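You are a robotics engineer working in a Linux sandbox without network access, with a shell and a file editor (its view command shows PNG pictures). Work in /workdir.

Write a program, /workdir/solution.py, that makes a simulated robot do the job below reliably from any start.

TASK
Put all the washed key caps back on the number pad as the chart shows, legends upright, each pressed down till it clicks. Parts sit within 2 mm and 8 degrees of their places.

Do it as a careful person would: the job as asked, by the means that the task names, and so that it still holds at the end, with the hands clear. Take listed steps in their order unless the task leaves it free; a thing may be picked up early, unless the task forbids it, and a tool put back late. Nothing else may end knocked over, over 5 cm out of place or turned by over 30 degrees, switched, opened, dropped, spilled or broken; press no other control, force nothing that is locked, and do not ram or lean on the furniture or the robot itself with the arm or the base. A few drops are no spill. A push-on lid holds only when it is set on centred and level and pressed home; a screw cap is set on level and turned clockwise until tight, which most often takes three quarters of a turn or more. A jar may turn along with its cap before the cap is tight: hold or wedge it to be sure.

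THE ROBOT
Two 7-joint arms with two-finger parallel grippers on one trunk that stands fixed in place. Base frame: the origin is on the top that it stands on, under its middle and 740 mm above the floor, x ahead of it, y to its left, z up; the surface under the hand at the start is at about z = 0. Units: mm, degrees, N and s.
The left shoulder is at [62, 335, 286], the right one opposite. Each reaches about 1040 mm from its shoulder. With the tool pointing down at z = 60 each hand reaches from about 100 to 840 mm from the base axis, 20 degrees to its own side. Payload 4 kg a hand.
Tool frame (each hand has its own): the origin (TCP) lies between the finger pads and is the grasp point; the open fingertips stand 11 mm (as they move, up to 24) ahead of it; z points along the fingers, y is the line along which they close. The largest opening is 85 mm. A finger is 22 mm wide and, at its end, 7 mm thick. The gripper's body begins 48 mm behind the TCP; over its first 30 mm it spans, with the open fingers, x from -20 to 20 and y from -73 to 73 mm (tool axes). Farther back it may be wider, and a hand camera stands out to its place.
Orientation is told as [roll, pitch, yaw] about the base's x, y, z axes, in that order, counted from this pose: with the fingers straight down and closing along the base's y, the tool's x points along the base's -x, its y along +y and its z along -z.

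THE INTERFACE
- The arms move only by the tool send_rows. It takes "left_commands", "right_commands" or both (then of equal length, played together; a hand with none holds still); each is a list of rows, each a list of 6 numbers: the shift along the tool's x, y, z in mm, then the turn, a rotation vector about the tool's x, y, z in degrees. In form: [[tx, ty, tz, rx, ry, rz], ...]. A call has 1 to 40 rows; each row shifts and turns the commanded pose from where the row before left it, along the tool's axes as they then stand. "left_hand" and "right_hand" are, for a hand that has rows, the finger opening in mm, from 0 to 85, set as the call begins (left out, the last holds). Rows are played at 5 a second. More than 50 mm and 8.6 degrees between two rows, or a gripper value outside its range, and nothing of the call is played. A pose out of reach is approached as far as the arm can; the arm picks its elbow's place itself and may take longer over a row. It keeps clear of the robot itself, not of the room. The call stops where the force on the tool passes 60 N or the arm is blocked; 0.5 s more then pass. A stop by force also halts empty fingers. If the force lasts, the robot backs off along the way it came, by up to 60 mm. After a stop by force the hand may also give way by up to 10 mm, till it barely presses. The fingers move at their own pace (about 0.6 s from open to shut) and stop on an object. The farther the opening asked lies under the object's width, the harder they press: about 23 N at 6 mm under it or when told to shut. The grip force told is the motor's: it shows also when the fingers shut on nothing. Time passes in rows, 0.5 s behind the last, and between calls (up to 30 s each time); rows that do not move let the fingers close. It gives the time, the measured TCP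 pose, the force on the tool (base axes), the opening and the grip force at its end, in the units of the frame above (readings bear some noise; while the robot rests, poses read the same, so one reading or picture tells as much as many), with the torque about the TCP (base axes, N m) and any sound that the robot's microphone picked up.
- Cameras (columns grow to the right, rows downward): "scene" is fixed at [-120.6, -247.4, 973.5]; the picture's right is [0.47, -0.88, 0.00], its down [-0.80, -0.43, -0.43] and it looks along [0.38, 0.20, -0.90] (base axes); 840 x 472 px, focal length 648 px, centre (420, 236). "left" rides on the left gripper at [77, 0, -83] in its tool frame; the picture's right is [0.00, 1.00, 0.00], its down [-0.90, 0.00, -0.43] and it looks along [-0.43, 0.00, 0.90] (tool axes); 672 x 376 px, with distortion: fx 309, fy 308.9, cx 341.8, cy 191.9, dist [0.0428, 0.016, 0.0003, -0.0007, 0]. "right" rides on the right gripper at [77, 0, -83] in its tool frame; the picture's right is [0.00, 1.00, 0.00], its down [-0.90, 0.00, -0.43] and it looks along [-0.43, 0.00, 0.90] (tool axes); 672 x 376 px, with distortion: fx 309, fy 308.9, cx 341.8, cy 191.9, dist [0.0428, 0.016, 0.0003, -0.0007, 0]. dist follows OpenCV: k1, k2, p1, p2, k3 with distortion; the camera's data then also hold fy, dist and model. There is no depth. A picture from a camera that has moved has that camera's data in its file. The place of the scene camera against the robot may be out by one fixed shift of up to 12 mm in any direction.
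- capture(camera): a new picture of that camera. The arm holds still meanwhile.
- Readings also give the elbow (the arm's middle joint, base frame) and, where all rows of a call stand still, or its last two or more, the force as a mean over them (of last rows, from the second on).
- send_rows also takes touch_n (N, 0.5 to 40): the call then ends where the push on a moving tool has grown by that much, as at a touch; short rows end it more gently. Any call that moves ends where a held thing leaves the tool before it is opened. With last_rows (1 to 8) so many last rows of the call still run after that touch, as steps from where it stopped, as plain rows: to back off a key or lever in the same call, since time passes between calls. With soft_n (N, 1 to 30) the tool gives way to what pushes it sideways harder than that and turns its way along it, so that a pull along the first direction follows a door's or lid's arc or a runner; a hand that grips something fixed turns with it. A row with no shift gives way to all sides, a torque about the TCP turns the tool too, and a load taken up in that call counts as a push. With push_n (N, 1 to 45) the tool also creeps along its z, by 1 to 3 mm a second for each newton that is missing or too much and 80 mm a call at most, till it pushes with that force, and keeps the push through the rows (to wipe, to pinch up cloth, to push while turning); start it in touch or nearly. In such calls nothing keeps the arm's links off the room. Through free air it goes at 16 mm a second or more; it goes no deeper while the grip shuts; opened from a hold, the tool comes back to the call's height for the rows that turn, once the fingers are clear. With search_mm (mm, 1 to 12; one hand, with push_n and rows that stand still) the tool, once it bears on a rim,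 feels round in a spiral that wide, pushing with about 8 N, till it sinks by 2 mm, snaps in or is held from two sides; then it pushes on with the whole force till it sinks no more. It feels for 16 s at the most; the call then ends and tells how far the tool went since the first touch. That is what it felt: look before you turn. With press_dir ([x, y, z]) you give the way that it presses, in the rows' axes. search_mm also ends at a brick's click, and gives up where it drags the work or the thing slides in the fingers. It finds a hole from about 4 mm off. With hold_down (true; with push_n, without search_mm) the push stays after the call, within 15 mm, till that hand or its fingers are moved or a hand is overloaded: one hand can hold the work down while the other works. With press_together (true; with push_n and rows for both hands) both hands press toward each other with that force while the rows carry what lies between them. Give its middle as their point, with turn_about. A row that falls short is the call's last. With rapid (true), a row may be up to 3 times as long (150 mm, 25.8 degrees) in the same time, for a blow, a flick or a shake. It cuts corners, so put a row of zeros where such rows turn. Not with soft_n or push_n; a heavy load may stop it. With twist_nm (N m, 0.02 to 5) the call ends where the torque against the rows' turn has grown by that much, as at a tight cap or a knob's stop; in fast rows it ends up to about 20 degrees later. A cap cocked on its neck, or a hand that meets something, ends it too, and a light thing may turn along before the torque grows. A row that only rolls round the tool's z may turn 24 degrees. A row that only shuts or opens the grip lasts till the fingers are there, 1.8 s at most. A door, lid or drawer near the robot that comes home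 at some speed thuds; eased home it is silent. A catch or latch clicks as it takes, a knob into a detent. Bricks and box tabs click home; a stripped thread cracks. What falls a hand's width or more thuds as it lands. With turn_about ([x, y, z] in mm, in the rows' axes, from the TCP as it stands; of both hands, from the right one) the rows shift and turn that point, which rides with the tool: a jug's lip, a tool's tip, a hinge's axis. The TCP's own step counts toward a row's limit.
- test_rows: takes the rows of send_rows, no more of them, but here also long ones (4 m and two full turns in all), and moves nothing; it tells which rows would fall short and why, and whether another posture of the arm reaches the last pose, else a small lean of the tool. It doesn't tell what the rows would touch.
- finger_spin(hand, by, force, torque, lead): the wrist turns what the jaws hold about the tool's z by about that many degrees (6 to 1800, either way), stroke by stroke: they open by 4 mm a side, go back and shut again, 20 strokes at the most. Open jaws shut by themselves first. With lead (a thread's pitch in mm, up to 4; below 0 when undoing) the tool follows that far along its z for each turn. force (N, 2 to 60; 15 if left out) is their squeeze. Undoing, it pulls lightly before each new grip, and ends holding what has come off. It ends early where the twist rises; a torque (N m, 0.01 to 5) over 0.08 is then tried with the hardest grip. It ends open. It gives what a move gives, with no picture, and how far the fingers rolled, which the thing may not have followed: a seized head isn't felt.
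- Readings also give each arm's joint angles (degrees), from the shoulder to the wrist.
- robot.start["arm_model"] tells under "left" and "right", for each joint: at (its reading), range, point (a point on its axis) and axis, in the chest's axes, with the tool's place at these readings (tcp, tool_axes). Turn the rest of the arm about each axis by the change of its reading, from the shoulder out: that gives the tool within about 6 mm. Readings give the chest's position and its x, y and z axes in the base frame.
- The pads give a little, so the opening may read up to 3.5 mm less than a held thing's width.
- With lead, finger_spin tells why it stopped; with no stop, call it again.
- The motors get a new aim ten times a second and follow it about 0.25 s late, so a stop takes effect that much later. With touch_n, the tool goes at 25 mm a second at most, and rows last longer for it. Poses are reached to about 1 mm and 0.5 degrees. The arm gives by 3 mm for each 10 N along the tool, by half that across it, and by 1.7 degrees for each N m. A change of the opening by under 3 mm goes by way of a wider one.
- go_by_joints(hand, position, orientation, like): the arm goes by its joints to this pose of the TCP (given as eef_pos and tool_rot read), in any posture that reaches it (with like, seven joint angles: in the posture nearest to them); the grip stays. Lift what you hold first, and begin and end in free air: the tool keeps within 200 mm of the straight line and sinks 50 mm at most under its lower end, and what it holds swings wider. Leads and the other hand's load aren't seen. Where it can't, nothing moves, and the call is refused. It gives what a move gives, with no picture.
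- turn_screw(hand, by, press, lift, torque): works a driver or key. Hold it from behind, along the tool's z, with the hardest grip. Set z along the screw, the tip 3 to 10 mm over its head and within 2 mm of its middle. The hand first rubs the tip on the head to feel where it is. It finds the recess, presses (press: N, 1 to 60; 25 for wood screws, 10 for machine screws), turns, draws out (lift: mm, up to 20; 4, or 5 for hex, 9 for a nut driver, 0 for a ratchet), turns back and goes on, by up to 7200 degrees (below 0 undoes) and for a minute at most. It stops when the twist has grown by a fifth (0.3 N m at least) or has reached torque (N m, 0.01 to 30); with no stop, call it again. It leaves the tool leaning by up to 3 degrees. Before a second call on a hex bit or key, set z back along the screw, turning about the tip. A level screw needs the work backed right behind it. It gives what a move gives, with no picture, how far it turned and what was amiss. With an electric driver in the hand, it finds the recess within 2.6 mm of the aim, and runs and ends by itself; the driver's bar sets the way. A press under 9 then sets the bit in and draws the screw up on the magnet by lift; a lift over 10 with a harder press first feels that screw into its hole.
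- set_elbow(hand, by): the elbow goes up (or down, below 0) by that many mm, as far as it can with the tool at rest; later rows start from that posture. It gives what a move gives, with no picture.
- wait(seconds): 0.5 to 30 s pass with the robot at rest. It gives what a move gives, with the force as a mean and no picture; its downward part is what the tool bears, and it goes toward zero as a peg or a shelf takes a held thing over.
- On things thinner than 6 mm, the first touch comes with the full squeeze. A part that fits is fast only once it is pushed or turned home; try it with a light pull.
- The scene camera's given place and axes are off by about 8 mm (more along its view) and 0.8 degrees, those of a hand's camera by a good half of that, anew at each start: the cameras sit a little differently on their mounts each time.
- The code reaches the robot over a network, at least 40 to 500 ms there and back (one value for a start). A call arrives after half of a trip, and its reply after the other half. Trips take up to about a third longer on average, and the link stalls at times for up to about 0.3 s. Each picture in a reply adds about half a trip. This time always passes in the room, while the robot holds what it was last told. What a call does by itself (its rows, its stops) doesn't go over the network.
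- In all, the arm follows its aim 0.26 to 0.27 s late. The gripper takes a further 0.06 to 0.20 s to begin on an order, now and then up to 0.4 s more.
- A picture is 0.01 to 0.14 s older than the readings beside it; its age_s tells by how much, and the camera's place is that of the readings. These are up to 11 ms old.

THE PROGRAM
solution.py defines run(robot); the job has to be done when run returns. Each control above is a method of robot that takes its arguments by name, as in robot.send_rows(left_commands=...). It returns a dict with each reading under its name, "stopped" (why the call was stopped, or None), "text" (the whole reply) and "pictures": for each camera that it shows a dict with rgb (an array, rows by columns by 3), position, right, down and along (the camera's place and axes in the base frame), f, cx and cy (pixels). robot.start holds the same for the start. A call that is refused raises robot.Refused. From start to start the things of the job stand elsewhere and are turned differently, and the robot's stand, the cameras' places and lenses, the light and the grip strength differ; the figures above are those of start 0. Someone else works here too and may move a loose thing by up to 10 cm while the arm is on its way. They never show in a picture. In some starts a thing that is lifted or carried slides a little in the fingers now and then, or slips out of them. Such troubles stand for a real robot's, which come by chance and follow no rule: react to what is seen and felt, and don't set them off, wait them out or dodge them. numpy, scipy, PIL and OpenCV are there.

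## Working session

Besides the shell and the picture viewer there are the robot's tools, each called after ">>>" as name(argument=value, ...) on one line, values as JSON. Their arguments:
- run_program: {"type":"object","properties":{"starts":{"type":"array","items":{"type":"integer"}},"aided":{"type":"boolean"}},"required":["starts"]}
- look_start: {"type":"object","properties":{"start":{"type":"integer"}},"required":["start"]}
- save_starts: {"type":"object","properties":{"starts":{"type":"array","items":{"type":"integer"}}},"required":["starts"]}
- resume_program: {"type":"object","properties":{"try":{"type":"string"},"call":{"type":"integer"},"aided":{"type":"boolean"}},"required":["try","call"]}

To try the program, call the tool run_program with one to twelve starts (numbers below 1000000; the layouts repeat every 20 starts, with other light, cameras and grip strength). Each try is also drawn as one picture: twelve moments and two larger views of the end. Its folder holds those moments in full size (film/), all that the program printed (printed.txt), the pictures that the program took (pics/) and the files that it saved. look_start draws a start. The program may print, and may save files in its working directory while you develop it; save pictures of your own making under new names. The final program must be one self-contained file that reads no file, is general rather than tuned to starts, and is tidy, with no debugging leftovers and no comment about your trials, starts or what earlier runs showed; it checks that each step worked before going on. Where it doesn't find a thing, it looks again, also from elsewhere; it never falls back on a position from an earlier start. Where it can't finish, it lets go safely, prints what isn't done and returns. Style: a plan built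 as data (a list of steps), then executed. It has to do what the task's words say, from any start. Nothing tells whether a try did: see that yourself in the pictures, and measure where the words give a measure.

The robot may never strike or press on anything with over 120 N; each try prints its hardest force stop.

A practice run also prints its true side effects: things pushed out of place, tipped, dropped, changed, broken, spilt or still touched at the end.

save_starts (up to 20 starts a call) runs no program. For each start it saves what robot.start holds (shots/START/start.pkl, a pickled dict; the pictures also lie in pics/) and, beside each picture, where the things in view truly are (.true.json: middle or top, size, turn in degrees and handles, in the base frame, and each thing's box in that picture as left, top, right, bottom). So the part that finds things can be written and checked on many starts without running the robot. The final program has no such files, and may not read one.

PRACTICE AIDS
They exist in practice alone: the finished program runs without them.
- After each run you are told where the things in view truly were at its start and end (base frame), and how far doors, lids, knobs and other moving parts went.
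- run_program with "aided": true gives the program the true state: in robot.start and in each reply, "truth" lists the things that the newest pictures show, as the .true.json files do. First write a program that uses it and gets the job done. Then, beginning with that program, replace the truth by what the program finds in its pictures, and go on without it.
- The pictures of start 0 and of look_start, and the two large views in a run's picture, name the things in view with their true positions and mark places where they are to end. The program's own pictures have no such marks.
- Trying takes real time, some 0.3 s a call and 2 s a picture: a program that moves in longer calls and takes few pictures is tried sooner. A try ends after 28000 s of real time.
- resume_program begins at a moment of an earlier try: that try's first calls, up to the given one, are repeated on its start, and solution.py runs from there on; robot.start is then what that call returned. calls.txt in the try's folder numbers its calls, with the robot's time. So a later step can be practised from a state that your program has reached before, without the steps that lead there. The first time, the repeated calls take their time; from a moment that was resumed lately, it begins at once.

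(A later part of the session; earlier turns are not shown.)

```bash
cd /workdir && cat parts/00_head.py parts/05_keys.py parts/10_geom.py parts/20_view.py
```

```text
"""Put the washed key caps back on the number pad.

Units are mm, degrees and N. Poses are 4 x 4 matrices, in the base frame unless
their name says otherwise. A cap's frame has its origin in the middle of its
bounding box, x to the right of the legend, y up the legend and z out of its top.
"""
import base64
import copy
import heapq
import itertools
import zlib
from collections import deque
from dataclasses import dataclass, field, replace
from functools import cache, cached_property

import cv2
import numpy as np
from scipy.optimize import least_squares
from scipy.spatial.transform import Rotation


# ---------------------------------------------------------------- the chart

@dataclass(frozen=True)
class Key:
    column: float
    row: float          # counted from the back, where the green lamp is
    colour: str = "cream"
    shape: str = "square"


PITCH = 19.05
KEYS = {
    "Num Lock": Key(0, 0, "grey"), "/": Key(1, 0, "grey"),
    "*": Key(2, 0, "grey"), "Back": Key(3, 0, "grey"),
    "7": Key(0, 1), "8": Key(1, 1), "9": Key(2, 1), "-": Key(3, 1, "grey"),
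    "4": Key(0, 2), "5": Key(1, 2), "6": Key(2, 2), "+": Key(3, 2, "grey"),
    "1": Key(0, 3), "2": Key(1, 3), "3": Key(2, 3), "Enter": Key(3, 3.5, "blue", "tall"),
    "0": Key(0.5, 4, shape="wide"), "Del": Key(2, 4),
}


# ---------------------------------------------------------------- geometry

X, Y, Z = np.eye(3)
TOOL_DOWN = np.diag([-1.0, 1.0, -1.0])


class Trouble(Exception):
    """A step did not work out; the caller may look again and retry."""


def unit(v):
    return v / np.maximum(np.linalg.norm(v, axis=-1, keepdims=True), 1e-9)


def turn(axis, degrees):
    """Rotation matrices about one axis, for one angle or an array of them."""
    return Rotation.from_rotvec(np.multiply.outer(degrees, axis), degrees=True).as_matrix()


def pose(rotation=np.eye(3), position=(0, 0, 0)):
    rotation, position = np.asarray(rotation), np.asarray(position)
    out = np.zeros(np.broadcast_shapes(rotation.shape[:-2], position.shape[:-1]) + (4, 4))
    out[..., :3, :3], out[..., :3, 3], out[..., 3, 3] = rotation, position, 1
    return out


def twist(six):
    """The pose made by a shift and a rotation vector."""
    six = np.asarray(six, float)
    return pose(Rotation.from_rotvec(six[..., 3:], degrees=True).as_matrix(), six[..., :3])


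def untwist(T):
    spin = Rotation.from_matrix(T[..., :3, :3]).as_rotvec(degrees=True)
    return np.concatenate([T[..., :3, 3], spin], -1)


def inverse(T):
    return np.linalg.inv(T)


def apply(T, points):
    return points @ np.swapaxes(T[..., :3, :3], -1, -2) + T[..., None, :3, 3]


def shifted(T, by):
    return pose(position=by) @ T


def angle_between(a, b):
    return np.degrees(np.arccos(np.clip(np.sum(unit(a) * unit(b), -1), -1, 1)))


def tilt_of(T):
    return angle_between(T[..., :3, 2], Z)


def yaw_of(T):
    return np.degrees(np.arctan2(T[1, 0], T[0, 0]))


def turn_between(a, b):
    return np.linalg.norm(untwist(inverse(a) @ b)[..., 3:], axis=-1)


def grid(*axes):
    """Every combination of the given values, one a row."""
    return np.stack(np.meshgrid(*axes, indexing="ij"), -1).reshape(-1, len(axes)).astype(float)


def tool_down(position, yaw):
    return pose(turn(Z, yaw) @ TOOL_DOWN, position)


def lean_of(tools):
    return 180 - tilt_of(tools)


def turned_towards(T, direction, goal, pivot, most=180):
    """The pose turned about the pivot, so that the direction comes nearer to the goal by so many degrees."""
    spin = turn(unit(np.cross(direction, goal)), min(angle_between(direction, goal), most))
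    return pose(spin, pivot - spin @ pivot) @ T


@dataclass
class Box:
    pose: np.ndarray
    half: np.ndarray

    def local(self, points):
        return (points - self.pose[:3, 3]) @ self.pose[:3, :3]

    def distance(self, points):
        beyond = np.abs(self.local(points)) - self.half
        return np.linalg.norm(np.maximum(beyond, 0), axis=-1) + np.minimum(beyond.max(-1), 0)

    def aside(self, points):
        """The distance seen from above, for a level box."""
        return (np.abs(self.local(points)) - self.half)[..., :2].max(-1)

    def corners(self):
        return apply(self.pose, grid((-1, 1), (-1, 1), (-1, 1)) * self.half)


def box(frame, low, high):
    low, high = np.array(low, float), np.array(high, float)
    return Box(frame @ pose(position=(low + high) / 2), (high - low) / 2)


@dataclass
class Post:
    """An upright cylinder that stands on the table."""
    centre: np.ndarray
    radius: float
    top: float

    def distance(self, points):
        return np.maximum(np.linalg.norm(points[..., :2] - self.centre, axis=-1) - self.radius, points[..., 2] - self.top)

    def corners(self):
        ring = turn(Z, np.arange(0, 360, 30)) @ (self.radius * X) + [*self.centre, 0]
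        return np.vstack([ring, ring + self.top * Z])


# ---------------------------------------------------------------- pictures

DIRECTIONS = 12


class View:
    """A picture and the camera that took it."""

    def __init__(self, picture, correction=np.eye(4), glow=0.0):
        self.rgb = picture["rgb"].astype(np.float32)
        self.gray = self.rgb.mean(2)
        axes = np.column_stack([picture["right"], picture["down"], picture["along"]])
        self.given = pose(Rotation.from_matrix(axes).as_matrix(), picture["position"])
        self.pose = self.given @ correction
        self.focal = np.array([picture["f"], picture.get("fy", picture["f"])])
        self.centre = np.array([picture["cx"], picture["cy"]])
        self.lens = picture.get("dist", np.zeros(5))
        self.glow = glow        # by how many pixels light things spread over dark ones
        self.covered = np.zeros(self.gray.shape, np.uint8)

    @property
    def eye(self):
        return self.pose[:3, 3]

    def project(self, points):
        q = (points - self.eye) @ self.pose[:3, :3]
        depth = np.maximum(q[..., 2], 1.0)
        x, y = np.clip(q[..., 0] / depth, -3, 3), np.clip(q[..., 1] / depth, -3, 3)
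        k1, k2, p1, p2, k3 = self.lens
        r2 = x * x + y * y
        gain = 1 + r2 * (k1 + r2 * (k2 + r2 * k3))
        u = x * gain + 2 * p1 * x * y + p2 * (r2 + 2 * x * x)
        v = y * gain + 2 * p2 * x * y + p1 * (r2 + 2 * y * y)
        return np.stack([u, v], -1) * self.focal + self.centre

    def scale(self, points):
        """Pixels for each mm, at the points."""
        return self.focal[0] / np.maximum((points - self.eye) @ self.pose[:3, 2], 1.0)

    def outline(self, corners):
        return cv2.convexHull(np.int32(np.rint(self.project(corners))))

    def behind(self, things):
        """The view with all that is covered which convex things hide; each is given by its corners."""
        view = copy.copy(self)
        view.covered = self.covered.copy()
        for corners in things:
            if ((corners - self.eye) @ self.pose[:3, 2]).min() > 15:
                cv2.fillConvexPoly(view.covered, self.outline(corners), 1)
        return view

    def uncovered(self):
        view = copy.copy(self)
        view.covered = np.zeros_like(self.covered)
        return view

    def clear(self, pixels):
        """Whether the pixels lie well inside the picture and are not covered."""
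        last = np.subtract(self.gray.shape[::-1], 1)
        index = np.clip(np.rint(pixels), 0, last).astype(int)
        return np.all((index > 2) & (index < last - 2), -1) & (self.covered[index[..., 1], index[..., 0]] == 0)

    def overlooks(self, points):
        """Whether the points show in the picture, and from well above."""
        sight = self.eye - points
        return self.clear(self.project(points)) & (np.linalg.norm(sight[..., :2], axis=-1) < 1.3 * sight[..., 2])

    def sample(self, points, image=None):
        """The picture's values at a two-dimensional array of points in the room."""
        return pixel_values(self.gray if image is None else image, self.project(points))

    @cached_property
    def slopes(self):
        """The products xx, xy and yy of the picture's slopes, relative to its brightness."""
        tones = cv2.GaussianBlur(np.log(self.rgb + 25), None, 0.8)
        dx, dy = (cv2.Sobel(tones, cv2.CV_32F, k, 1 - k) / 8 for k in (1, 0))
        return [cv2.GaussianBlur(part.mean(2), None, 0.5) for part in (dx * dx, dx * dy, dy * dy)]

    @cached_property
    def edges(self):
        """For each direction and pixel, how clearly an edge with that normal passes, from 0 to 255."""
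        xx, xy, yy = self.slopes
        angles = np.linspace(0, 2 * np.pi, DIRECTIONS, endpoint=False, dtype=np.float32)[:, None, None]
        energy = xx + yy + 1e-12
        aligned = np.maximum(((xx - yy) * np.cos(angles) + 2 * xy * np.sin(angles)) / energy, 0) ** 2
        return (255 * aligned * energy / (energy + 0.018 ** 2)).astype(np.uint8)


def pixel_values(image, pixels):
    return cv2.remap(image, pixels.astype(np.float32), None, cv2.INTER_CUBIC,
                     borderMode=cv2.BORDER_REPLICATE)


def edge_profiles(view, image, points, outward, along, reach):
    """How the picture changes across model edges, every quarter of a pixel.

    Gives the edges' pixels, their normals in the picture, the offsets along these
    and the fall of the picture's value at each offset.
    """
    pixels = view.project(points)
    tangent = unit(view.project(points + 0.1 * along) - pixels)
    normal = tangent[:, ::-1] * [-1, 1]
    side = np.sum((view.project(points + 0.1 * outward) - pixels) * normal, 1)
    normal *= np.where(side < 0, -1, 1)[:, None]
    steps = np.arange(-reach - 0.75, reach + 0.76, 0.25)
    line = pixels[:, None] + steps[:, None] * normal[:, None]
    values = np.mean([pixel_values(image, line + k * tangent[:, None]) for k in (-1, 0, 1)], 0)
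    return pixels, normal, steps[3:-3], values[:, :-6] - values[:, 6:]


def peak_offsets(steps, strength):
    """Where each row peaks, to a fraction of a step, and how high; 0 for a peak at its end."""
    best = strength.argmax(1)
    index, rows = np.clip(best, 1, len(steps) - 2), np.arange(len(strength))
    a, b, c = (strength[rows, index + k] for k in (-1, 0, 1))
    fraction = np.clip(0.5 * (a - c) / np.minimum(a - 2 * b + c, -1e-6), -1, 1)
    return steps[index] + fraction * (steps[1] - steps[0]), b * (best == index)


@dataclass
class Marks:
    """Points of a thing, and for each a line in a picture on which it was seen to lie."""
    view: View
    local: np.ndarray
    pixels: np.ndarray
    normals: np.ndarray
    weights: np.ndarray

    def misses(self, placed):
        return np.sum((self.view.project(apply(placed, self.local)) - self.pixels) * self.normals, -1)


def align(measure, placed, prior, reaches):
    """Fits a pose to the marks that measure(pose, reach) finds within each reach in turn.

    prior(poses) gives further errors, each in units of its spread.
    """
    probes = twist(np.vstack([np.zeros(6), 0.01 * np.eye(6)]))
    for reach in reaches:
        found = measure(placed, reach)
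        weights = np.concatenate([marks.weights for marks in found])
        for _ in range(3):
            errors = np.hstack([marks.misses(placed @ probes) for marks in found] + [prior(placed @ probes)])
            miss, slope = errors[0], (errors[1:] - errors[0]) / 0.01
            trust = np.ones(len(miss))
            trust[:len(weights)] = 2 * weights / (1 + (miss[:len(weights)] / (0.3 + reach / 2)) ** 2)
            step = np.linalg.solve(slope * trust @ slope.T + 0.02 * np.eye(6), slope * trust @ miss)
            placed = placed @ twist(-step)
    return placed


def near_pose(expected, spread, axes=np.eye(3)):
    """A prior that holds a pose near the expected one, with spreads along and about the given axes."""
    def prior(placed):
        change = pose(placed[..., :3, :3] @ expected[:3, :3].T, placed[..., :3, 3] - expected[:3, 3])
        return untwist(change) @ np.kron(np.eye(2), axes) / spread
    return prior
```

```bash
cd /workdir && cat parts/40_cap.py parts/50_table.py
```

```text
# ---------------------------------------------------------------- the caps

CAP_TOP = 9.0
SKIRT = -1.0        # the height of the body's lower face in the cap's frame
SKIRT_HALF, TOP_HALF, STEM_HALF = 9.0, 7.8, 3.5
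ROUNDING = 0.2      # edges show this far inside their faces' planes
LEGEND_SCALE = 3


class Solid:
    """A block with a rectangular top and bottom."""

    def __init__(self, low_half, high_half, low, high):
        signs = np.array([(1, -1), (1, 1), (-1, 1), (-1, -1)])
        self.corners = np.vstack([np.column_stack([signs * low_half, [low] * 4]),
                                  np.column_stack([signs * high_half, [high] * 4])])
        self.faces = np.array([[i, (i + 1) % 4, (i + 1) % 4 + 4, i + 4] for i in range(4)]
                              + [[4, 5, 6, 7], [3, 2, 1, 0]])
        a, b, c, _ = self.corners[self.faces.T]
        self.normals = unit(np.cross(b - a, c - b))
        self.offsets = np.sum(self.normals * a, 1)

    def distance(self, points):
        return (points @ self.normals.T - self.offsets).max(-1)

    def hides(self, points, eyes):
        """For each eye and point, whether the block lies between them."""
        start = points @ self.normals.T - self.offsets + 2 * ROUNDING
        rate = (eyes[..., None, :] - points) @ self.normals.T
        at = -start / np.where(np.abs(rate) < 1e-9, 1e-9, rate)
        return np.where(rate < 0, at, 0).max(-1) < np.where(rate < 0, 1, at).min(-1)

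    def edges(self, spacing, faces):
        """Points along the edges of some faces, with each edge's direction and both its normals."""
        for i, j in itertools.combinations(range(6), 2):
            ends = np.intersect1d(self.faces[i], self.faces[j])
            if len(ends) == 2 and i in faces and j in faces:
                a, b = self.corners[ends]
                length = np.linalg.norm(b - a)
                count = round((length - 2) / spacing)
                for step in 1 + (np.arange(count) + 0.5) * (length - 2) / count:
                    yield a + step * unit(b - a), unit(b - a), self.normals[i], self.normals[j]


class Shape:
    """A cap's body and stem."""

    def __init__(self, name, extra):
        self.name = name
        self.half, self.top_half = SKIRT_HALF + np.array(extra), TOP_HALF + np.array(extra)
        self.body = Solid(self.half, self.top_half, SKIRT, CAP_TOP)
        self.stem = Solid([STEM_HALF] * 2, [STEM_HALF] * 2, -CAP_TOP, SKIRT)
        self.corners = np.vstack([self.body.corners, self.stem.corners[:4]])
        edges = [*self.body.edges(2.2, range(6)), *self.stem.edges(2.2, (0, 1, 2, 3, 5))]
        self.points, self.along, self.left, self.right = map(np.array, zip(*edges))
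        self.points -= ROUNDING * (self.left + self.right)
        self.symmetry = 2 if any(extra) else 4
        x, y = (np.arange(-n, n + 1) / LEGEND_SCALE for n in np.floor((self.top_half - 0.6) * LEGEND_SCALE))
        self.face = np.stack([*np.meshgrid(x, -y), np.full((len(y), len(x)), CAP_TOP)], -1)

    def visible(self, eyes):
        """Which edge points show from eyes in the cap's frame."""
        sight = unit(eyes[..., None, :] - self.points)
        facing = np.maximum(np.sum(sight * self.left, -1), np.sum(sight * self.right, -1)) > 0.12
        return facing & ~self.body.hides(self.points, eyes) & ~self.stem.hides(self.points, eyes)

    @cached_property
    def rests(self):
        """The turns in which it can lie on a level surface, all but for their yaw.

        It stands on its stem, lies on its top, and for each side leans on the skirt or lies on that side.
        """
        on_side = 90 + np.degrees(np.arctan2(SKIRT_HALF - TOP_HALF, CAP_TOP - SKIRT))
        out = [np.eye(3), turn(X, 180)]
        for axis, half in zip((Y, X, -Y, -X), np.tile(self.half, 2)):
            on_skirt = np.degrees(np.arctan2(SKIRT + CAP_TOP - 0.4, half - STEM_HALF + 0.3))
            out += [turn(axis, on_skirt), turn(axis, on_side)]
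        return np.array(out)

    def resting_turns(self, step=6):
        """Its resting turns at every yaw that makes a difference."""
        return np.concatenate([turn(Z, np.arange(0, 360 / (self.symmetry if i < 2 else 1), step)) @ rest
                               for i, rest in enumerate(self.rests[:2 + 8 // self.symmetry])])

    def any_turns(self, step=15):
        """All its turns that look different, about so many degrees apart."""
        out = []
        for tilt in range(0, 181, step):
            count = max(round(360 / self.symmetry / step * np.sin(np.radians(tilt))), 1)
            for spin in np.arange(count) * 360 / self.symmetry / count:
                out.append(turn(Z, np.arange(0, 360, step)) @ turn(X, tilt) @ turn(Z, spin))
        return np.concatenate(out)

    def height(self, rotations):
        """How high its middle lies over the surface that it rests on."""
        return -(rotations[..., 2, :] @ self.corners.T).min(-1)


SHAPES = {name: Shape(name, extra) for name, extra in
          (("square", (0, 0)), ("wide", (PITCH / 2, 0)), ("tall", (0, PITCH / 2)))}


@dataclass(eq=False)
class Cap:
    """A cap as it was seen. Its name, and with it the way its legend points, may be unknown."""
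    shape: Shape
    pose: np.ndarray
    name: str = None
    match: float = 0.0      # how well the legend matches
    share: float = 0.0      # how much of its edges the pictures bear out
    score: float = 0.0      # all the evidence, to compare guesses

    @property
    def centre(self):
        return self.pose[:3, 3]

    @property
    def sure(self):
        return (self.name is not None and self.share > 0.3) or (self.score > 7 and self.share > 0.55)

    def corners(self, grown=1.0):
        return apply(self.pose, self.shape.corners * grown)

    def box(self):
        return Box(self.pose, np.array([*self.shape.half, CAP_TOP]))

    def moved(self, by):
        return replace(self, pose=by @ self.pose)


def edge_pixels(view, shape, placed):
    """For poses of a cap: its edge points' pixels, direction numbers and lengths as seen."""
    points = apply(placed, shape.points)
    pixels = view.project(points)
    step = view.project(apply(placed, shape.points + shape.along)) - pixels
    direction = np.rint(np.arctan2(step[..., 0], -step[..., 1]) / np.pi * DIRECTIONS).astype(int) % DIRECTIONS
    shows = shape.visible(apply(inverse(placed), view.eye[None])[..., 0, :]) & view.clear(pixels)
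    return pixels, direction, shows * np.minimum(np.linalg.norm(step, axis=-1) / view.scale(points), 1)


def search_cap(views, shape, rotations, places, resting=True):
    """For each turn, its best score and pose; resting places lie under the cap, others in its middle."""
    lifts = np.outer(shape.height(rotations) * resting, Z)
    middle = places.mean(0) + lifts
    total = np.zeros((len(rotations), len(places)), np.float32)
    for view in views:
        pixels, direction, length = edge_pixels(view, shape, pose(rotations, middle))
        shifts = view.project(places + lifts.mean(0)) - view.project(middle.mean(0))
        reach = int(np.abs(shifts).max()) + 2
        if reach > 150 or not length.any():
            continue
        low = np.floor(pixels[length > 0].min(0)).astype(int) - reach
        size = (np.ceil(pixels[length > 0].max(0)).astype(int) + reach + 4 - low) // 2 * 2
        cut = np.float32([[1, 0, -low[0]], [0, 1, -low[1]]])
        maps = np.array([cv2.GaussianBlur(np.float32(cv2.warpAffine(plane, cut, size)) / 255 - 0.2, None,
                                          0.55 * view.scale(middle[0])) for plane in view.edges])
        halves = np.array([[maps[:, i::2, j::2] for j in (0, 1)] for i in (0, 1)])
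        windows = np.lib.stride_tricks.sliding_window_view(halves, (reach + 1,) * 2, (3, 4))
        corner, odd = np.divmod(np.rint(pixels).astype(int) - low - reach, 2)
        for i, shown in enumerate(length > 0):
            stack = windows[(*odd[i, shown].T[::-1], direction[i, shown], *corner[i, shown].T[::-1])]
            scores = np.tensordot(np.float32(length[i, shown]), stack, 1)
            total[i] += pixel_values(scores, (shifts[None] + reach) / 2)[0]
    return total.max(1) / len(views), pose(rotations, places[total.argmax(1)] + lifts)


def edge_marks(view, shape, placed, reach):
    """Measures a cap's edges within reach (mm) of where the pose puts them."""
    shows = shape.visible(apply(inverse(placed), view.eye[None])[0])
    reach = np.clip(round(reach * view.scale(placed[:3, 3]) * 4) / 4, 1.25, 10)
    outward, along = (part @ placed[:3, :3].T for part in (shape.left + shape.right, shape.along))
    pixels, normals, steps, fall = edge_profiles(view, view.rgb, apply(placed, shape.points), outward, along, reach)
    change = np.sqrt(np.mean(fall ** 2, -1)) / (pixel_values(view.gray, pixels[:, None]) + 25)
    offset, strength = peak_offsets(steps, change * np.exp(-0.3 * (steps / reach) ** 2))
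    weights = shows * view.clear(pixels) * strength / (strength + 0.04)
    return Marks(view, shape.points, pixels + offset[:, None] * normals, normals, weights)


# ---------------------------------------------------------------- the legends

@cache
def legends():
    """For each cap, where its top is lighter (above 0) or darker than its ground."""
    ink = np.frombuffer(zlib.decompress(base64.b64decode(LEGEND_INK)), np.uint8).astype(np.float32) / 7
    out = {}
    for name, key in KEYS.items():
        rows, columns, _ = SHAPES[key.shape].face.shape
        out[name] = ink[:rows * columns].reshape(rows, columns) * (1 if key.colour == "blue" else -1)
        ink = ink[rows * columns:]
    return out


def strokes(image):
    """What is left of a picture of a cap's top when broad shadows are taken out."""
    return image - cv2.GaussianBlur(image, None, 1.3 * LEGEND_SCALE, borderType=cv2.BORDER_REFLECT)


def top_face(view, shape, placed):
    """A cap's top as the picture shows it, its blur along x and y, and how squarely it is seen."""
    points = apply(placed, shape.face.reshape(-1, 3)).reshape(shape.face.shape)
    pixels = view.project(points)
    stretch = np.array([np.linalg.norm(np.diff(pixels, axis=k), axis=-1).mean() for k in (1, 0)])
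    blur = np.sqrt(np.clip((0.75 / (stretch + 1e-6)) ** 2 - 1.1, 0.1, 50))
    facing = unit(view.eye - points.mean((0, 1))) @ placed[:3, 2]
    return pixel_values(view.gray, pixels), blur, max(facing - 0.3, 0) * (view.clear(pixels).mean() > 0.85)


def legend_matches(views, cap, options):
    """How well the cap's top matches each legend and quarter turn; also how well it shows."""
    total, shown = np.zeros(len(options)), 0.0
    for view in views:
        face, blur, weight = top_face(view, cap.shape, cap.pose)
        if weight > 0:
            shown += weight
            face = np.pad(strokes(np.log(np.maximum(face[2:-2, 2:-2], 0) + 10)), 4)
            for i, (name, quarter) in enumerate(options):
                ink = cv2.GaussianBlur(np.rot90(legends()[name], quarter).copy(), None, blur[0], sigmaY=blur[1])
                ink = np.pad(strokes(ink[2:-2, 2:-2]), 2)
                total[i] += weight * cv2.matchTemplate(face, ink, cv2.TM_CCOEFF_NORMED).max()
    return total / max(shown, 1e-6), shown


def read_legend(views, cap):
    """The cap with its name and its true turn, if its legend is plain; also how well its top shows."""
    options = [(name, quarter) for name in KEYS for quarter in range(4)
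               if np.rot90(legends()[name], quarter).shape == cap.shape.face.shape[:2]]
    matches, shown = legend_matches(views, cap, options)
    second, match = np.sort(matches)[-2:]
    if match < 0.7 or match - second < 0.25 * (1 - match) + 0.01 or shown < 0.15:
        return replace(cap, name=None, match=match), shown
    name, quarter = options[matches.argmax()]
    return Cap(SHAPES[KEYS[name].shape], cap.pose @ pose(turn(Z, 90 * quarter)), name, match), shown


def legend_marks(view, name, placed):
    """Measures where the strokes of a legend lie, from the shades along them."""
    shape = SHAPES[KEYS[name].shape]
    _, blur, weight = top_face(view, shape, placed)
    ink = cv2.GaussianBlur(legends()[name], None, blur[0], sigmaY=blur[1])
    near = cv2.dilate(np.abs(ink), np.ones((3, 3))) > 0.15
    near[[0, 1, -2, -1]] = near[:, [0, 1, -2, -1]] = False
    local, ink = shape.face[near], ink[near]
    pixels = view.project(apply(placed, local))
    shade, *around = pixel_values(view.gray, pixels + np.array([(0, 0), *np.eye(2), *-np.eye(2)])[:, None] / 2)
    slope = np.subtract(around[:2], around[2:]).T
    light = np.column_stack([np.ones(len(ink)), local[:, :2], local[:, :2] ** 2])
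    terms = np.hstack([light, ink[:, None] * light[:, :3]])
    expected, blank = (part @ np.linalg.lstsq(part, shade, rcond=None)[0] for part in (terms, light))
    size = np.linalg.norm(slope, axis=1) + 1e-3
    offset = np.clip((expected - shade) / size, -2, 2)
    likeness = np.std(expected - blank) / (np.std(shade - blank) + 1e-3)
    weights = 30 * weight * (likeness > 0.5) * view.clear(pixels) * size ** 2 / np.sum(size ** 2)
    return Marks(view, local, pixels + offset[:, None] * unit(slope), unit(slope), weights)


def fit_cap(views, cap, spread, axes=np.eye(3)):
    """Fits the cap's pose to its edges and its legend, and weighs the evidence for it."""
    def measure(placed, reach):
        marks = [edge_marks(view, cap.shape, placed, reach) for view in views]
        return marks + [legend_marks(view, cap.name, placed) for view in views if cap.name]

    start = cap.pose
    placed = align(measure, start, near_pose(start, spread, axes), (1.5, 1.0, 0.6, 0.4))
    cap, shown = read_legend(views, replace(cap, pose=placed))
    if cap.name:
        prior = near_pose(start @ inverse(placed) @ cap.pose, spread, axes)
        cap.pose = align(measure, cap.pose, prior, (0.6, 0.4))
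    found = whole = 1e-6
    for view in views:
        pixels, direction, length = edge_pixels(view, cap.shape, cap.pose)
        column, row = np.rint(pixels[length > 0]).astype(int).T
        found += length[length > 0] @ view.edges[direction[length > 0], row, column] / 255
        whole += length.sum()
    cap.share = found / (whole + 1e-3)
    cap.score = (found - 0.3 * whole) / len(views) + 30 * (cap.match - 0.65) * min(2 * shown / len(views), 1)
    return cap


def distinct(shape, scores, poses, count):
    """The best few poses that differ clearly from each other."""
    chosen = []
    for placed in poses[np.argsort(-scores)[:150]]:
        corners = apply(placed, shape.corners)
        if all(np.linalg.norm(corners[:, None] - other, axis=-1).min(1).max() > 4 for _, other in chosen):
            chosen.append((placed, corners))
    return [placed for placed, _ in chosen[:count]]


def cap_guesses(views, place, surfaces):
    """Caps that may explain the pictures, resting near the place on surfaces at the given heights."""
    found = []
    for shape, radius in ((SHAPES["square"], 13), (SHAPES["wide"], 20)):
        span = np.arange(-radius, radius + 0.1)
        places = grid(span + place[0], span + place[1], surfaces)
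        scores, poses = search_cap(views, shape, shape.resting_turns(), places)
        found += [fit_cap(views, Cap(shape, placed), (3, 3, 2, 3, 3, 10)) for placed in distinct(shape, scores, poses, 3)]
    return found


def leaning_guesses(views, place, shapes):
    """Caps that may explain the pictures, near the place and at any slant."""
    found, span = [], np.arange(-12, 12.1, 1.5)
    for shape in shapes:
        places = grid(span, span, span[3:-3]) + place
        scores, poses = search_cap(views, shape, shape.any_turns(), places, resting=False)
        found += [fit_cap(views, Cap(shape, placed), (3, 3, 3, 15, 15, 15)) for placed in distinct(shape, scores, poses, 8)]
    return found


def settled(cap, surfaces):
    """The cap exactly at rest on one of the surfaces, if that is about how it was seen."""
    ups = cap.shape.rests[:, 2] @ cap.pose[:3, :3].T
    up = ups[ups[:, 2].argmax()]
    level = replace(cap, pose=turned_towards(cap.pose, up, Z, cap.centre))
    gaps = np.subtract(surfaces, level.corners()[:, 2].min())
    gap = gaps[np.abs(gaps).argmin()]
    return level.moved(pose(position=gap * Z)) if angle_between(up, Z) < 3 and abs(gap) < 1.8 else cap


def find_again(view, cap):
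    """The cap where one more picture shows it, if it still lies about as it did."""
    span = np.arange(-6, 6.1, 0.5)
    rotations = turn(Z, np.arange(-12, 13, 3)) @ cap.pose[:3, :3]
    scores, poses = search_cap([view], cap.shape, rotations, grid(span, span, (0,)) + cap.centre, resting=False)
    fits = [fit_cap([view], replace(cap, pose=placed), (3, 3, 0.15, 0.5, 0.5, 5)) for placed in (cap.pose, poses[scores.argmax()])]
    return same_cap(max(fits, key=lambda fit: fit.score), cap)


def find_in_hand(view, tool, cap):
    """A held cap where its own hand's camera shows it. It may have slid or turned between the fingers.

    One picture tells little about its distance, so it is kept near its depth in the fingers.
    """
    axes = tool[:3, :3]
    firm = fit_cap([view], cap, (1.5, 0.5, 0.35, 0.7, 2, 1), axes)
    places = cap.centre + np.outer(np.arange(-9, 9.1, 0.5), axes[:, 0])
    rotations = turn(axes[:, 1], np.arange(-32, 33, 4)) @ cap.pose[:3, :3]
    scores, poses = search_cap([view], cap.shape, rotations, places, resting=False)
    slid = [fit_cap([view], replace(cap, pose=placed), (3, 0.5, 0.35, 0.7, 6, 1), axes)
            for placed in [cap.pose, *distinct(cap.shape, scores, poses, 2)]]
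    return same_cap(max([firm, *slid], key=lambda fit: fit.score + 2 * (fit is firm)), cap)


def same_cap(seen, known):
    """The cap as it is seen now, provided that it is the known one."""
    if seen.name and known.name and (seen.name != known.name or turn_between(seen.pose, known.pose) > 45):
        raise Trouble(f"the cap taken for {known.name} now reads {seen.name}")
    if seen.share < (0.3 if seen.name else 0.45):
        raise Trouble("the cap isn't where it was")
    if seen.name and not known.name:
        quarters = seen.pose @ pose(turn(Z, np.arange(0, 360, 90)))
        return replace(known, pose=quarters[turn_between(known.pose, quarters).argmin()])
    return replace(known, pose=seen.pose)


# ---------------------------------------------------------------- the table

CELL = 2.0
ORIGIN = np.array([-60.0, -760.0])
CELLS = grid(range(380), range(700)).reshape(380, 700, 2) * CELL + ORIGIN
MAT_HEIGHT = 13.0


def at_height(cells, height):
    return np.concatenate([cells, np.full(cells.shape[:-1] + (1,), height)], -1)


def cell_values(plan, points):
    index = np.clip(np.rint((points[..., :2] - ORIGIN) / CELL), 0, np.subtract(plan.shape[:2], 1)).astype(int)
    return plan[index[..., 0], index[..., 1]]


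def disc(radius):
    return cv2.getStructuringElement(cv2.MORPH_ELLIPSE, (2 * round(radius / CELL) + 1,) * 2)


def depth_inside(mask):
    return cv2.distanceTransform(np.uint8(mask), cv2.DIST_L2, 5) * CELL


def from_above(views, height, image_of, share, cells=CELLS):
    """Lays a picture made from each view on the level plane at that height.

    Gives for each cell the value that this share of the views stay under, or NaN if none sees it.
    """
    points, layers = at_height(cells, height), []
    for view in views:
        layer = view.sample(points, np.float32(image_of(view)))
        layer[~view.overlooks(points)] = np.nan
        layers.append(layer)
    index = np.rint(np.maximum(np.isfinite(layers).sum(0) - 1, 0) * share).astype(int)
    return np.take_along_axis(np.sort(layers, 0), index[None], 0)[0]


def peaks(plan, radius, least):
    return (plan == cv2.dilate(plan, disc(radius))) & (plan > least)


def greenness(view):
    red, green, blue = cv2.split(cv2.GaussianBlur(view.rgb, None, 0.7) + 10)
    return np.log(green / np.maximum(red, 0.9 * blue))


def find_mats(views):
    """The green drying mats, and the places on them that lie farthest from holes and edges."""
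    green = np.uint8(from_above(views, MAT_HEIGHT, greenness, 0.2) > 0.12)
    solid = cv2.morphologyEx(cv2.morphologyEx(green, cv2.MORPH_CLOSE, disc(8)), cv2.MORPH_OPEN, disc(22))
    count, labels = cv2.connectedComponents(solid)
    mats = []
    for label in range(1, count):
        centre, size, angle = cv2.minAreaRect(np.float32(CELLS[labels == label]))
        half = np.array([size[0] + CELL, size[1] + CELL, MAT_HEIGHT]) / 2
        mats.append(Box(pose(turn(Z, angle), [*centre, MAT_HEIGHT / 2]), half))
    shade = from_above(views, MAT_HEIGHT, lambda view: view.gray / cv2.medianBlur(np.uint8(view.gray) | 1, 31), 0.3)
    room = cv2.GaussianBlur(depth_inside(green & solid & (shade > 0.62)), None, 1)
    return mats, at_height(CELLS[peaks(room, 16, 15)], MAT_HEIGHT)


def find_blobs(views, pad, cells=CELLS):
    """Places off the pad where the pictures show edges in more than one direction, as at a cap."""
    def cornerness(view):
        xx, xy, yy = view.slopes
        wanted = np.uint8((greenness(view) < 0.08) & (view.covered == 0))
        cv2.fillConvexPoly(wanted, view.outline(pad.corners()), 0)
        weight = cv2.erode(wanted, np.ones((3, 3))) * (xx + yy) / ((xx + yy) ** 2 + 0.045 ** 4)
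        blur = 5 * view.focal[0] / max(view.eye[2] - 13, 130)
        xx, xy, yy = (cv2.GaussianBlur(part * weight, None, blur) for part in (xx, xy, yy))
        return (xx + yy) / 2 - np.hypot((xx - yy) / 2, xy)

    plan = cv2.GaussianBlur(np.nan_to_num(from_above(views, 13, cornerness, 0.6, cells)), None, 1)
    found = peaks(plan, 10, 0.055)
    return at_height(cells[found], 13)[np.argsort(-plan[found])]


def find_floor(views, low_things):
    """The cells that bear the given low things, or the bare table round them: grained, but without edges."""
    def grain(view):
        tones = np.log(view.gray + 25)
        fine = cv2.GaussianBlur(tones, None, 1.0) - cv2.GaussianBlur(tones, None, 2.0)
        return cv2.GaussianBlur(np.abs(fine), None, 3)

    aside = np.min([thing.aside(at_height(CELLS, 0)) for thing in low_things], 0)
    ring = (aside > 15) & (aside < 60)
    edges = from_above(views, 0, lambda v: cv2.dilate(np.sqrt(v.slopes[0] + v.slopes[2]), np.ones((3, 3))), 0.6)
    grains = from_above(views, 0, grain, 0.5)
    glare = from_above(views, 0, lambda view: view.gray, 0.6) > 235
    bare = (edges < 0.018 + 1.2 * np.nanmedian(edges[ring])) & (glare | (grains > 0.4 * np.nanmedian(grains[ring])))
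    _, labels = cv2.connectedComponents(cv2.morphologyEx(np.uint8(bare), cv2.MORPH_OPEN, disc(4)), connectivity=4)
    return np.isin(labels, labels[(aside < 20) & (labels > 0)]) | (aside < 14)


def without_specks(floor):
    """The floor with the gaps filled that caps and shadows leave in it."""
    floor = cv2.morphologyEx(np.uint8(floor), cv2.MORPH_CLOSE, disc(6))
    _, gaps, sizes, _ = cv2.connectedComponentsWithStats(1 - floor, connectivity=4)
    return (floor > 0) | (sizes[gaps, cv2.CC_STAT_AREA] * CELL ** 2 < 6000)


def standing_free(floor, points):
    """For each point, the share of its surroundings that is floor."""
    ring = turn(Z, np.arange(0, 360, 15)) @ (30 * X)
    return cell_values(floor, points[..., None, :] + ring).mean(-1)
```

```bash
cd /workdir && cat parts/55_pad.py parts/60_arm.py
```

```text
# ---------------------------------------------------------------- the pad

RIM = 5.9           # half the width of a seat's white rim
RIM_HEIGHT = 15.4   # the pad's frame lies on the rims, in the middle of the seats
SEATED = 1.7        # how high over the rims the middle of a cap lies once it has clicked
SEATS = {name: np.array([(key.column - 1.5) * PITCH, (2 - key.row) * PITCH, 0]) for name, key in KEYS.items()}
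SHADES = {"cream": 1.0, "grey": 0.6, "blue": 0.2}


def rim_marks(view, placed, names, reach):
    """Measures those outer edges of the seats' rims that stand against the dark plate.

    Also tells which marks should have shown. There are twelve for each seat.
    """
    seat, side, step = grid(range(len(names)), range(4), (-3.5, 0, 3.5)).T
    outward = np.array([X, Y, -X, -Y])[side.astype(int)]
    along = np.cross(Z, outward)
    local = np.array([SEATS[name] for name in names])[seat.astype(int)] + RIM * outward + step[:, None] * along
    points, outward, along = apply(placed, local), outward @ placed[:3, :3].T, along @ placed[:3, :3].T
    pixels, normals, steps, fall = edge_profiles(view, view.gray, points, outward, along, reach)
    offset, strength = peak_offsets(steps, fall)
    wanted = (np.sum((view.eye - points) * outward, 1) < 0) & view.clear(pixels)
    found = wanted & (strength > max(12, 0.3 * np.percentile(strength, 75)))
    return Marks(view, local, pixels + (offset - view.glow)[:, None] * normals, normals, 1.0 * found), wanted


@dataclass
class Pad:
    """The number pad, and the names of the caps that are on it."""
    pose: np.ndarray
    seated: list = field(default_factory=list)

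    @property
    def centre(self):
        return self.pose[:3, 3]

    @property
    def free(self):
        return [name for name in KEYS if name not in self.seated]

    def cap(self, name, height=SEATED):
        """The cap on or over its seat."""
        return Cap(SHAPES[KEYS[name].shape], self.pose @ pose(position=SEATS[name] + height * Z), name)

    def bears(self, cap):
        """Whether the cap sits the right way round in its own seat, clicked or not."""
        own = self.cap(cap.name, SEATED + 1)
        return np.linalg.norm(cap.centre - own.centre) < 3 and turn_between(cap.pose, own.pose) < 15

    def body(self, top=2.5):
        return box(self.pose, (-42.5, -52.5, -RIM_HEIGHT), (42.5, 61.5, top))

    def boxes(self):
        rims, lamp_bar = box(self.pose, (-35, -44, -5), (35, 44, 0)), box(self.pose, (-42.5, 49, -5), (42.5, 61.5, 2.5))
        return [self.body(-2.5), rims, lamp_bar] + [self.cap(name).box() for name in self.seated]

    def patterns(self):
        """How it looks from above, a pixel a mm, at the height of the rims and of the caps' tops."""
        local = np.stack(np.meshgrid(*[np.arange(-70, 70.1)] * 2), -1)
        plate = np.maximum(np.abs(local[..., 0]) - 40, np.abs(local[..., 1] - 4) - 56)
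        rims, tops, keys = np.zeros((3, *plate.shape), np.float32)
        for name in self.free:
            rims += np.exp(-((np.abs(local - SEATS[name][:2]).max(-1) - 4.9) / 1.6) ** 2)
        for name in self.seated:
            cap, off = self.cap(name), local - SEATS[name][:2]
            ink = pixel_values(legends()[name], (off - cap.shape.face[0, 0, :2]) * [LEGEND_SCALE, -LEGEND_SCALE])
            tops += np.all(np.abs(off) < cap.shape.top_half, -1) * (SHADES[KEYS[name].colour] + 0.6 * ink)
            keys += np.all(np.abs(off) < cap.shape.half + 0.5, -1)
        bare = (plate < 0) & (keys == 0)
        rims[(plate > 8) & (plate < 13)] = 0.1
        rims[bare] -= rims.sum() / bare.sum()
        tops[keys > 0] -= tops.sum() / max(keys.sum(), 1)
        share = len(self.seated) / len(KEYS)
        return [(RIM_HEIGHT, rims, 1 - share), (RIM_HEIGHT + SEATED + CAP_TOP, tops, share)]

    def sightings(self, view, radius):
        """For yaws all round: how well the picture shows the pad within the radius of where it was, and its pose."""
        cells = np.stack(np.meshgrid(*[np.arange(-radius - 70, radius + 70.1)] * 2), -1) + self.centre[:2]
        layers = []
        for height, pattern, weight in self.patterns():
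            if weight:
                points = at_height(cells, height)
                plan = np.log(np.maximum(view.sample(points), 0) + 10)
                plan[~view.clear(view.project(points))] = np.median(plan)
                layers.append((plan, pattern, weight))
        found = []
        for yaw in range(0, 360, 3):
            spin = cv2.getRotationMatrix2D((70, 70), -yaw, 1)
            scores = sum(weight * cv2.matchTemplate(plan, cv2.warpAffine(pattern, spin, (141, 141)), cv2.TM_CCOEFF_NORMED)
                         for plan, pattern, weight in layers)
            _, score, _, (i, j) = cv2.minMaxLoc(scores)
            found.append((score, pose(turn(Z, yaw), [*cells[j + 70, i + 70], RIM_HEIGHT])))
        return found

    def spot(self, view, radius):
        """The best of the sightings."""
        return max(self.sightings(view, radius), key=lambda sighting: sighting[0])

    def rim_marks(self, view, reach):
        view = view.behind(self.cap(name).corners(1.12) for name in self.seated)
        return rim_marks(view, self.pose, self.free, reach)

    def marks(self, view, reach):
        """Measures the free seats' rims, and the top edges and the legends of the seated caps."""
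        found = [self.rim_marks(view, reach)[0]] if self.free else []
        for cap in map(self.cap, self.seated):
            edges = edge_marks(view, cap.shape, cap.pose, min(reach / 2, 1.5))
            edges.weights *= (edges.local[:, 2] > CAP_TOP - 0.5) * (0.1 if reach > 2 else 0.02)
            legend = legend_marks(view, cap.name, cap.pose)
            legend.weights *= 0.3
            found += [replace(marks, local=marks.local + SEATS[cap.name] + SEATED * Z) for marks in (edges, legend)]
        return found

    def check(self, views):
        """For each seat that shows: whether it looks as it should, empty or with its cap on and upright."""
        out, good, wanted = {}, 0, 0
        for view in views if self.free else []:
            marks, shown = self.rim_marks(view, 1.5)
            good += ((np.abs(marks.misses(self.pose)) < 0.8) & (marks.weights > 0)).reshape(-1, 12).sum(1)
            wanted += shown.reshape(-1, 12).sum(1)
            out = {name: good[i] > 0.6 * wanted[i] for i, name in enumerate(self.free) if wanted[i] >= 3}
        for name in self.seated:
            match, shown = legend_matches(views, self.cap(name), [(name, 0)])
            if shown > 0.15:
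                out[name] = match[0] > 0.6
        return out

    def track(self, views):
        """Fits the pose to the pictures, for the pad stands loose. Tells whether they bear it out."""
        for attempt in range(len(views) + 1):
            start = self.spot(views[attempt - 1], 30)[1] if attempt else self.pose
            start = shifted(start, (RIM_HEIGHT - start[2, 3]) * Z)
            start = turned_towards(start, start[:3, 2], Z, start[:3, 3])
            placed = align(lambda placed, reach: [marks for view in views for marks in Pad(placed, self.seated).marks(view, reach)],
                           start, near_pose(start, (10, 10, 0.25, 0.02, 0.02, 10)), (4, 3, 2, 1.5, 1.5))
            right = list(Pad(placed, self.seated).check(views).values())
            if sum(right) >= max(5, 0.74 * len(right)):
                self.pose = placed
                return True
        return False


def calibrate_camera(views, pad):
    """From views all round the empty pad: its pose, the error in the camera's given place, and its glow."""
    seats = np.array(list(SEATS.values()))
    by_yaw = zip(*(pad.sightings(view, 35) for view in views))
    spotted = max(by_yaw, key=lambda sightings: sum(score for score, _ in sightings))
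    guess = max(spotted, key=lambda found: found[0])[1]
    seen = np.array([view.project(apply(placed, seats)) for view, (_, placed) in zip(views, spotted)])

    def place(values):
        for view in views:
            view.pose = view.given @ twist(values[3:9])
        return guess @ pose(turn(Z, values[2]), [*values[:2], 0])

    def seat_errors(values):
        placed = apply(place([*values, 0, 0, 0]), seats)
        return np.ravel([view.project(placed) for view in views] - seen)

    def rim_errors(values, found):
        placed = place(values)
        return [(marks.misses(placed) + values[9])[marks.weights > 0] for marks in found]

    values = np.append(least_squares(seat_errors, np.zeros(6), loss="soft_l1", f_scale=1.5).x, [0, 0, 0, 0])
    spread = np.array([30, 30, 30, 6, 6, 8, 1, 1, 1, 1])
    for reach in (5, 4, 3, 2, 1.5, 1.5):
        placed = place(values)
        found = [rim_marks(view, placed, list(KEYS), reach)[0] for view in views]
        values = least_squares(lambda v: np.concatenate(rim_errors(v, found) + [0.3 * v / spread]),
                               values, loss="soft_l1", f_scale=0.3).x
    for view in views:
        view.glow = values[9]
    agreeing = sum(np.sum(np.abs(errors) < 0.8) > 60 for errors in rim_errors(values, found))
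    if agreeing < 4 or sum(Pad(place(values)).check(views).values()) < len(KEYS) - 2:
        raise Trouble("the pictures of the pad don't agree")
    return place(values), twist(values[3:9]), values[9]


# ---------------------------------------------------------------- the arms

class Kinematics:
    """An arm's joint angles for a tool pose, with the elbow as high as it goes."""

    def __init__(self, model, chest):
        points, axes = np.array(model["point"]), np.array(model["axis"])
        tool = pose(np.array(model["tool_axes"]).T, model["tcp"])
        for i, reading in enumerate(model["at"]):
            back = turn(unit(axes[i]), -reading)
            back = pose(back, points[i] - back @ points[i])
            points[i + 1:], axes[i + 1:] = apply(back, points[i + 1:]), axes[i + 1:] @ back[:3, :3].T
            tool = back @ tool
        self.signs = np.sign(axes.sum(1))
        self.shoulder = np.array([*points[0, :2], points[1, 2]]) + chest
        self.outward = np.sign(self.shoulder[1])
        self.upper, self.fore, self.hand = np.diff([*points[[1, 3, 5], 2], tool[2, 3]])
        self.tool_at_zero = tool[:3, :3]

    def solve(self, tools):
        """Joint angles, and the margin in degrees to an awkward posture."""
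        wrist = tools[:, :3, 3] - self.hand * tools[:, :3, 2]
        line = wrist - self.shoulder
        span = np.linalg.norm(line, axis=1)
        a, b = self.upper, self.fore
        cos_bend = (span ** 2 - a * a - b * b) / (2 * a * b)
        bend = np.degrees(np.arccos(np.clip(cos_bend, -1, 1)))
        lead = np.degrees(np.arccos(np.clip((span ** 2 + a * a - b * b) / (2 * a * span), -1, 1)))
        heading = np.degrees(np.arctan2(line[:, 1], line[:, 0]))
        lean = angle_between(line, Z) - lead
        forearm = turn(Z, heading) @ turn(Y, lean + bend)
        rest = forearm.transpose(0, 2, 1) @ tools[:, :3, :3] @ self.tool_at_zero.T
        roll = np.degrees(np.arctan2(rest[:, 1, 2], rest[:, 0, 2]))
        nod = angle_between(rest[:, :, 2], Z)
        spin = np.degrees(np.arctan2(rest[:, 2, 1], -rest[:, 2, 0]))
        joints = np.column_stack([heading, lean, 0 * lean, bend, roll, nod, spin]) * self.signs
        margin = np.min([143.5 - bend, bend - 15, lean, nod - 6, 112 - nod, 125 - np.abs(roll),
                         168 - np.abs(spin), 130 - np.abs(heading - 20 * self.outward)], 0)
        return joints, margin

    def place(self, joints):
        """Tool poses, elbows and wrists for rows of joint angles."""
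        turns = [turn(axis, angles) for axis, angles in zip((Z, Y, Z, Y, Z, Y, Z), (joints * self.signs).T)]
        frames = list(itertools.accumulate(turns, np.matmul))
        elbow = self.shoulder + self.upper * frames[1][:, :, 2]
        wrist = elbow + self.fore * frames[3][:, :, 2]
        return pose(frames[6] @ self.tool_at_zero, wrist + self.hand * frames[6][:, :, 2]), elbow, wrist


def tip_ahead(gap):
    """How far the fingertips stand ahead of the TCP."""
    return np.interp(gap, (0, 16, 30, 50, 85), (24.0, 24.2, 23.6, 21.1, 11.0))


def finger_points(gap):
    """Points on the last 30 mm of both fingers, in the tool's frame."""
    ends = grid(np.linspace(-11, 11, 7), (0, 3.5, 7), (0,))
    sides = grid((-11, -4, 4, 11), (0, 7), (-5, -10, -16, -23, -30))
    backs = grid((-8, 0, 8), (13,), (-8, -16, -26))
    one = np.vstack([ends, sides, backs]) + [0, gap / 2, tip_ahead(gap)]
    return np.vstack([one, one * [1, -1, 1]])


def finger_pads(gap):
    """The corners of both finger pads, and of the strips that they dent, in the tool's frame."""
    one = grid((-11, 11), (gap / 2 - 0.6, gap / 2 + 8), (0, tip_ahead(gap)))
    return np.array([one, one * [1, -1, 1]])


def finger_hulls(gap):
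    """The corners of two hulls that hold the fingers, in the tool's frame."""
    half = gap / 2
    one = np.vstack([grid((-12, 12), (half - 0.5, half + 9), (tip_ahead(gap) + 1,)),
                     grid((-20, 20), (max(half - 12, 0), half + 38), (-32,))])
    return np.array([one, one * [1, -1, 1]])


def hand_balls(gap):
    """Balls (x, y, z, radius) that hold the knuckles, the camera and the wrist, in the tool's frame."""
    half = gap / 2
    knuckles = [(0, half + 10, -22, 17), (0, half + 20, -32, 17), (0, min(half + 32, 58), -50, 19),
                (0, min(half + 42, 58), -70, 19), (0, 20, -75, 24)]
    body = [(0, 0, -125, 46), (-42, 0, -105, 24), (82, 0, -103, 24), (55, 0, -120, 14),
            (55, 22, -165, 32), (55, -22, -165, 32), (0, 0, -180, 48), (0, 0, -240, 50), (0, 0, -310, 58)]
    return np.vstack([knuckles, np.multiply(knuckles, [1, -1, 1, 1]), body]).astype(float)


def between(a, b, step=40.0):
    """Tool poses on the straight way from a (left out) to b, one for each row of a move."""
    way = untwist(inverse(a) @ b)
    count = int(max(np.linalg.norm(way[:3]) / step, np.linalg.norm(way[3:]) / 7.5)) + 1
    return a @ twist(np.linspace(0, way, count + 1)[1:])


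class Arm:
    """One arm with its gripper and camera."""

    def __init__(self, robot, side):
        self.robot, self.side, self.reading = robot, side, robot.start
        self.kinematics = Kinematics(robot.start["arm_model"][side], robot.start["chest position"])
        self.outward = self.kinematics.outward
        self.level = 0.0                # how much too high the tool's place reads
        self.correction, self.glow = np.eye(4), 0.0
        self.calibrated = False
        self.aim, self.opening = self.tool, round(self.gap)
        self.load = None                # the held cap, in the tool's frame
        self.trail = deque(maxlen=10)   # the poses from which it last swung
        self.mounts = [untwist(inverse(self.tool) @ View(robot.start["pictures"][side]).given)]
        self.note_spine()

    def read(self, name):
        return np.array(self.reading[f"{self.side}_{name}"], float)

    @property
    def tool(self):
        spin = Rotation.from_euler("xyz", self.read("tool_rot"), degrees=True).as_matrix()
        return pose(spin @ TOOL_DOWN, self.read("eef_pos") - self.level * Z)

    @property
    def mount(self):
        """The camera's pose in the tool's frame."""
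        return twist(np.median(self.mounts, 0)) @ self.correction

    @property
    def gap(self):
        return float(self.read("finger_gap"))

    @property
    def joints(self):
        return self.read("joint angles")

    @property
    def holding(self):
        return self.opening == 0 and self.gap > 6

    @property
    def clicked(self):
        return any(sound in str(self.reading.get("heard")) for sound in ("click", "snap"))

    @property
    def tip_height(self):
        return self.tool[2, 3] - tip_ahead(self.gap)

    def note_spine(self):
        """Notes points along the links and the hand, where the arm waits while the other works."""
        wrist = self.aim[:3, 3] - self.kinematics.hand * self.aim[:3, 2]
        joints = [self.kinematics.shoulder, self.read("elbow"), wrist, self.aim[:3, 3]]
        self.spine = np.vstack([np.linspace(a, b, 6) for a, b in itertools.pairwise(joints)])

    def set_level(self, error):
        self.level += error
        self.aim = shifted(self.aim, -error * Z)

    def look(self):
        """A picture from the hand's camera, with the fingers and what they hold covered."""
        picture = self.robot.capture(camera=self.side)["pictures"][self.side]
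        view = View({**picture, "position": np.subtract(picture["position"], self.level * Z)}, self.correction, self.glow)
        self.mounts.append(untwist(inverse(self.tool) @ view.given))
        held = [self.load.moved(self.tool).corners(1.2)] if self.load else []
        return view.behind([*apply(self.tool, finger_hulls(self.gap)), *held])

    def follow(self, tools, opening=None, **options):
        """Sends the tool through the poses; tells whether it got to the last one."""
        if opening is not None:
            self.opening = options[f"{self.side}_hand"] = float(opening)
        for first in range(0, len(tools), 40):
            part = np.array(tools[first:first + 40])
            rows = untwist(inverse(np.concatenate([[self.aim], part[:-1]])) @ part)
            self.reading = self.robot.send_rows(**{f"{self.side}_commands": rows.tolist()}, **options)
            if self.reading["stopped"] or "out of reach" in self.reading["text"]:
                self.aim = self.tool
                return False
            self.aim = part[-1]
        return True

    def move(self, *tools, **options):
        """Goes straight to each of the poses in turn."""
        way = [between(a, b) for a, b in itertools.pairwise([self.aim, *tools])]
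        if not self.follow(np.concatenate(way), **options):
            raise Trouble(f"the {self.side} arm stopped on its way ({self.reading['stopped']})")

    def rise(self, by, **options):
        self.move(shifted(self.aim, by * Z), **options)

    def grip(self, opening):
        self.follow([self.aim] * 3, opening)

    def feel(self, way, force):
        """Follows the poses till the push has grown by the force; tells whether it touched something."""
        touched = not self.follow(way, touch_n=force)
        if touched:
            self.aim = shifted(way[-1], (self.tool[2, 3] - way[-1][2, 3]) * Z)
        return touched

    def sink(self, by, force, step):
        """Feels its way down by so much, in rows of that step."""
        return self.feel(between(self.aim, shifted(self.aim, -by * Z), step), force)

    def lower(self, tool, last, step, force=3):
        """Feels its way straight down to the pose, slowly for the last mm; gives how far over it the tool stopped."""
        top, near = shifted(tool, (self.aim[2, 3] - tool[2, 3]) * Z), shifted(tool, last * Z)
        touched = self.feel([*between(self.aim, top), *between(top, near, 5), *between(near, tool, step)], force)
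        if not touched and self.tool[2, 3] - tool[2, 3] > 0.6:
            self.sink(self.tool[2, 3] - tool[2, 3] - 0.2, force, step)
        return self.tool[2, 3] - tool[2, 3]

    def swing(self, tool):
        """Goes by the joints to the pose, in the posture that the plans assume."""
        self.trail.append(self.aim)
        joints = self.kinematics.solve(tool[None])[0][0]
        angles = Rotation.from_matrix(tool[:3, :3] @ TOOL_DOWN).as_euler("xyz", degrees=True)
        try:
            self.reading = self.robot.go_by_joints(hand=self.side, position=(tool[:3, 3] + self.level * Z).tolist(),
                                                   orientation=angles.tolist(), like=joints.tolist())
        except self.robot.Refused:
            count = int(np.abs(joints - self.joints).max() / 12) + 3
            self.move(*self.kinematics.place(np.linspace(self.joints, joints, count)[1:-1])[0], tool)
            return
        self.aim = self.tool if self.reading["stopped"] else tool
        if self.reading["stopped"]:
            raise Trouble(f"the {self.side} arm stopped on its way ({self.reading['stopped']})")
```

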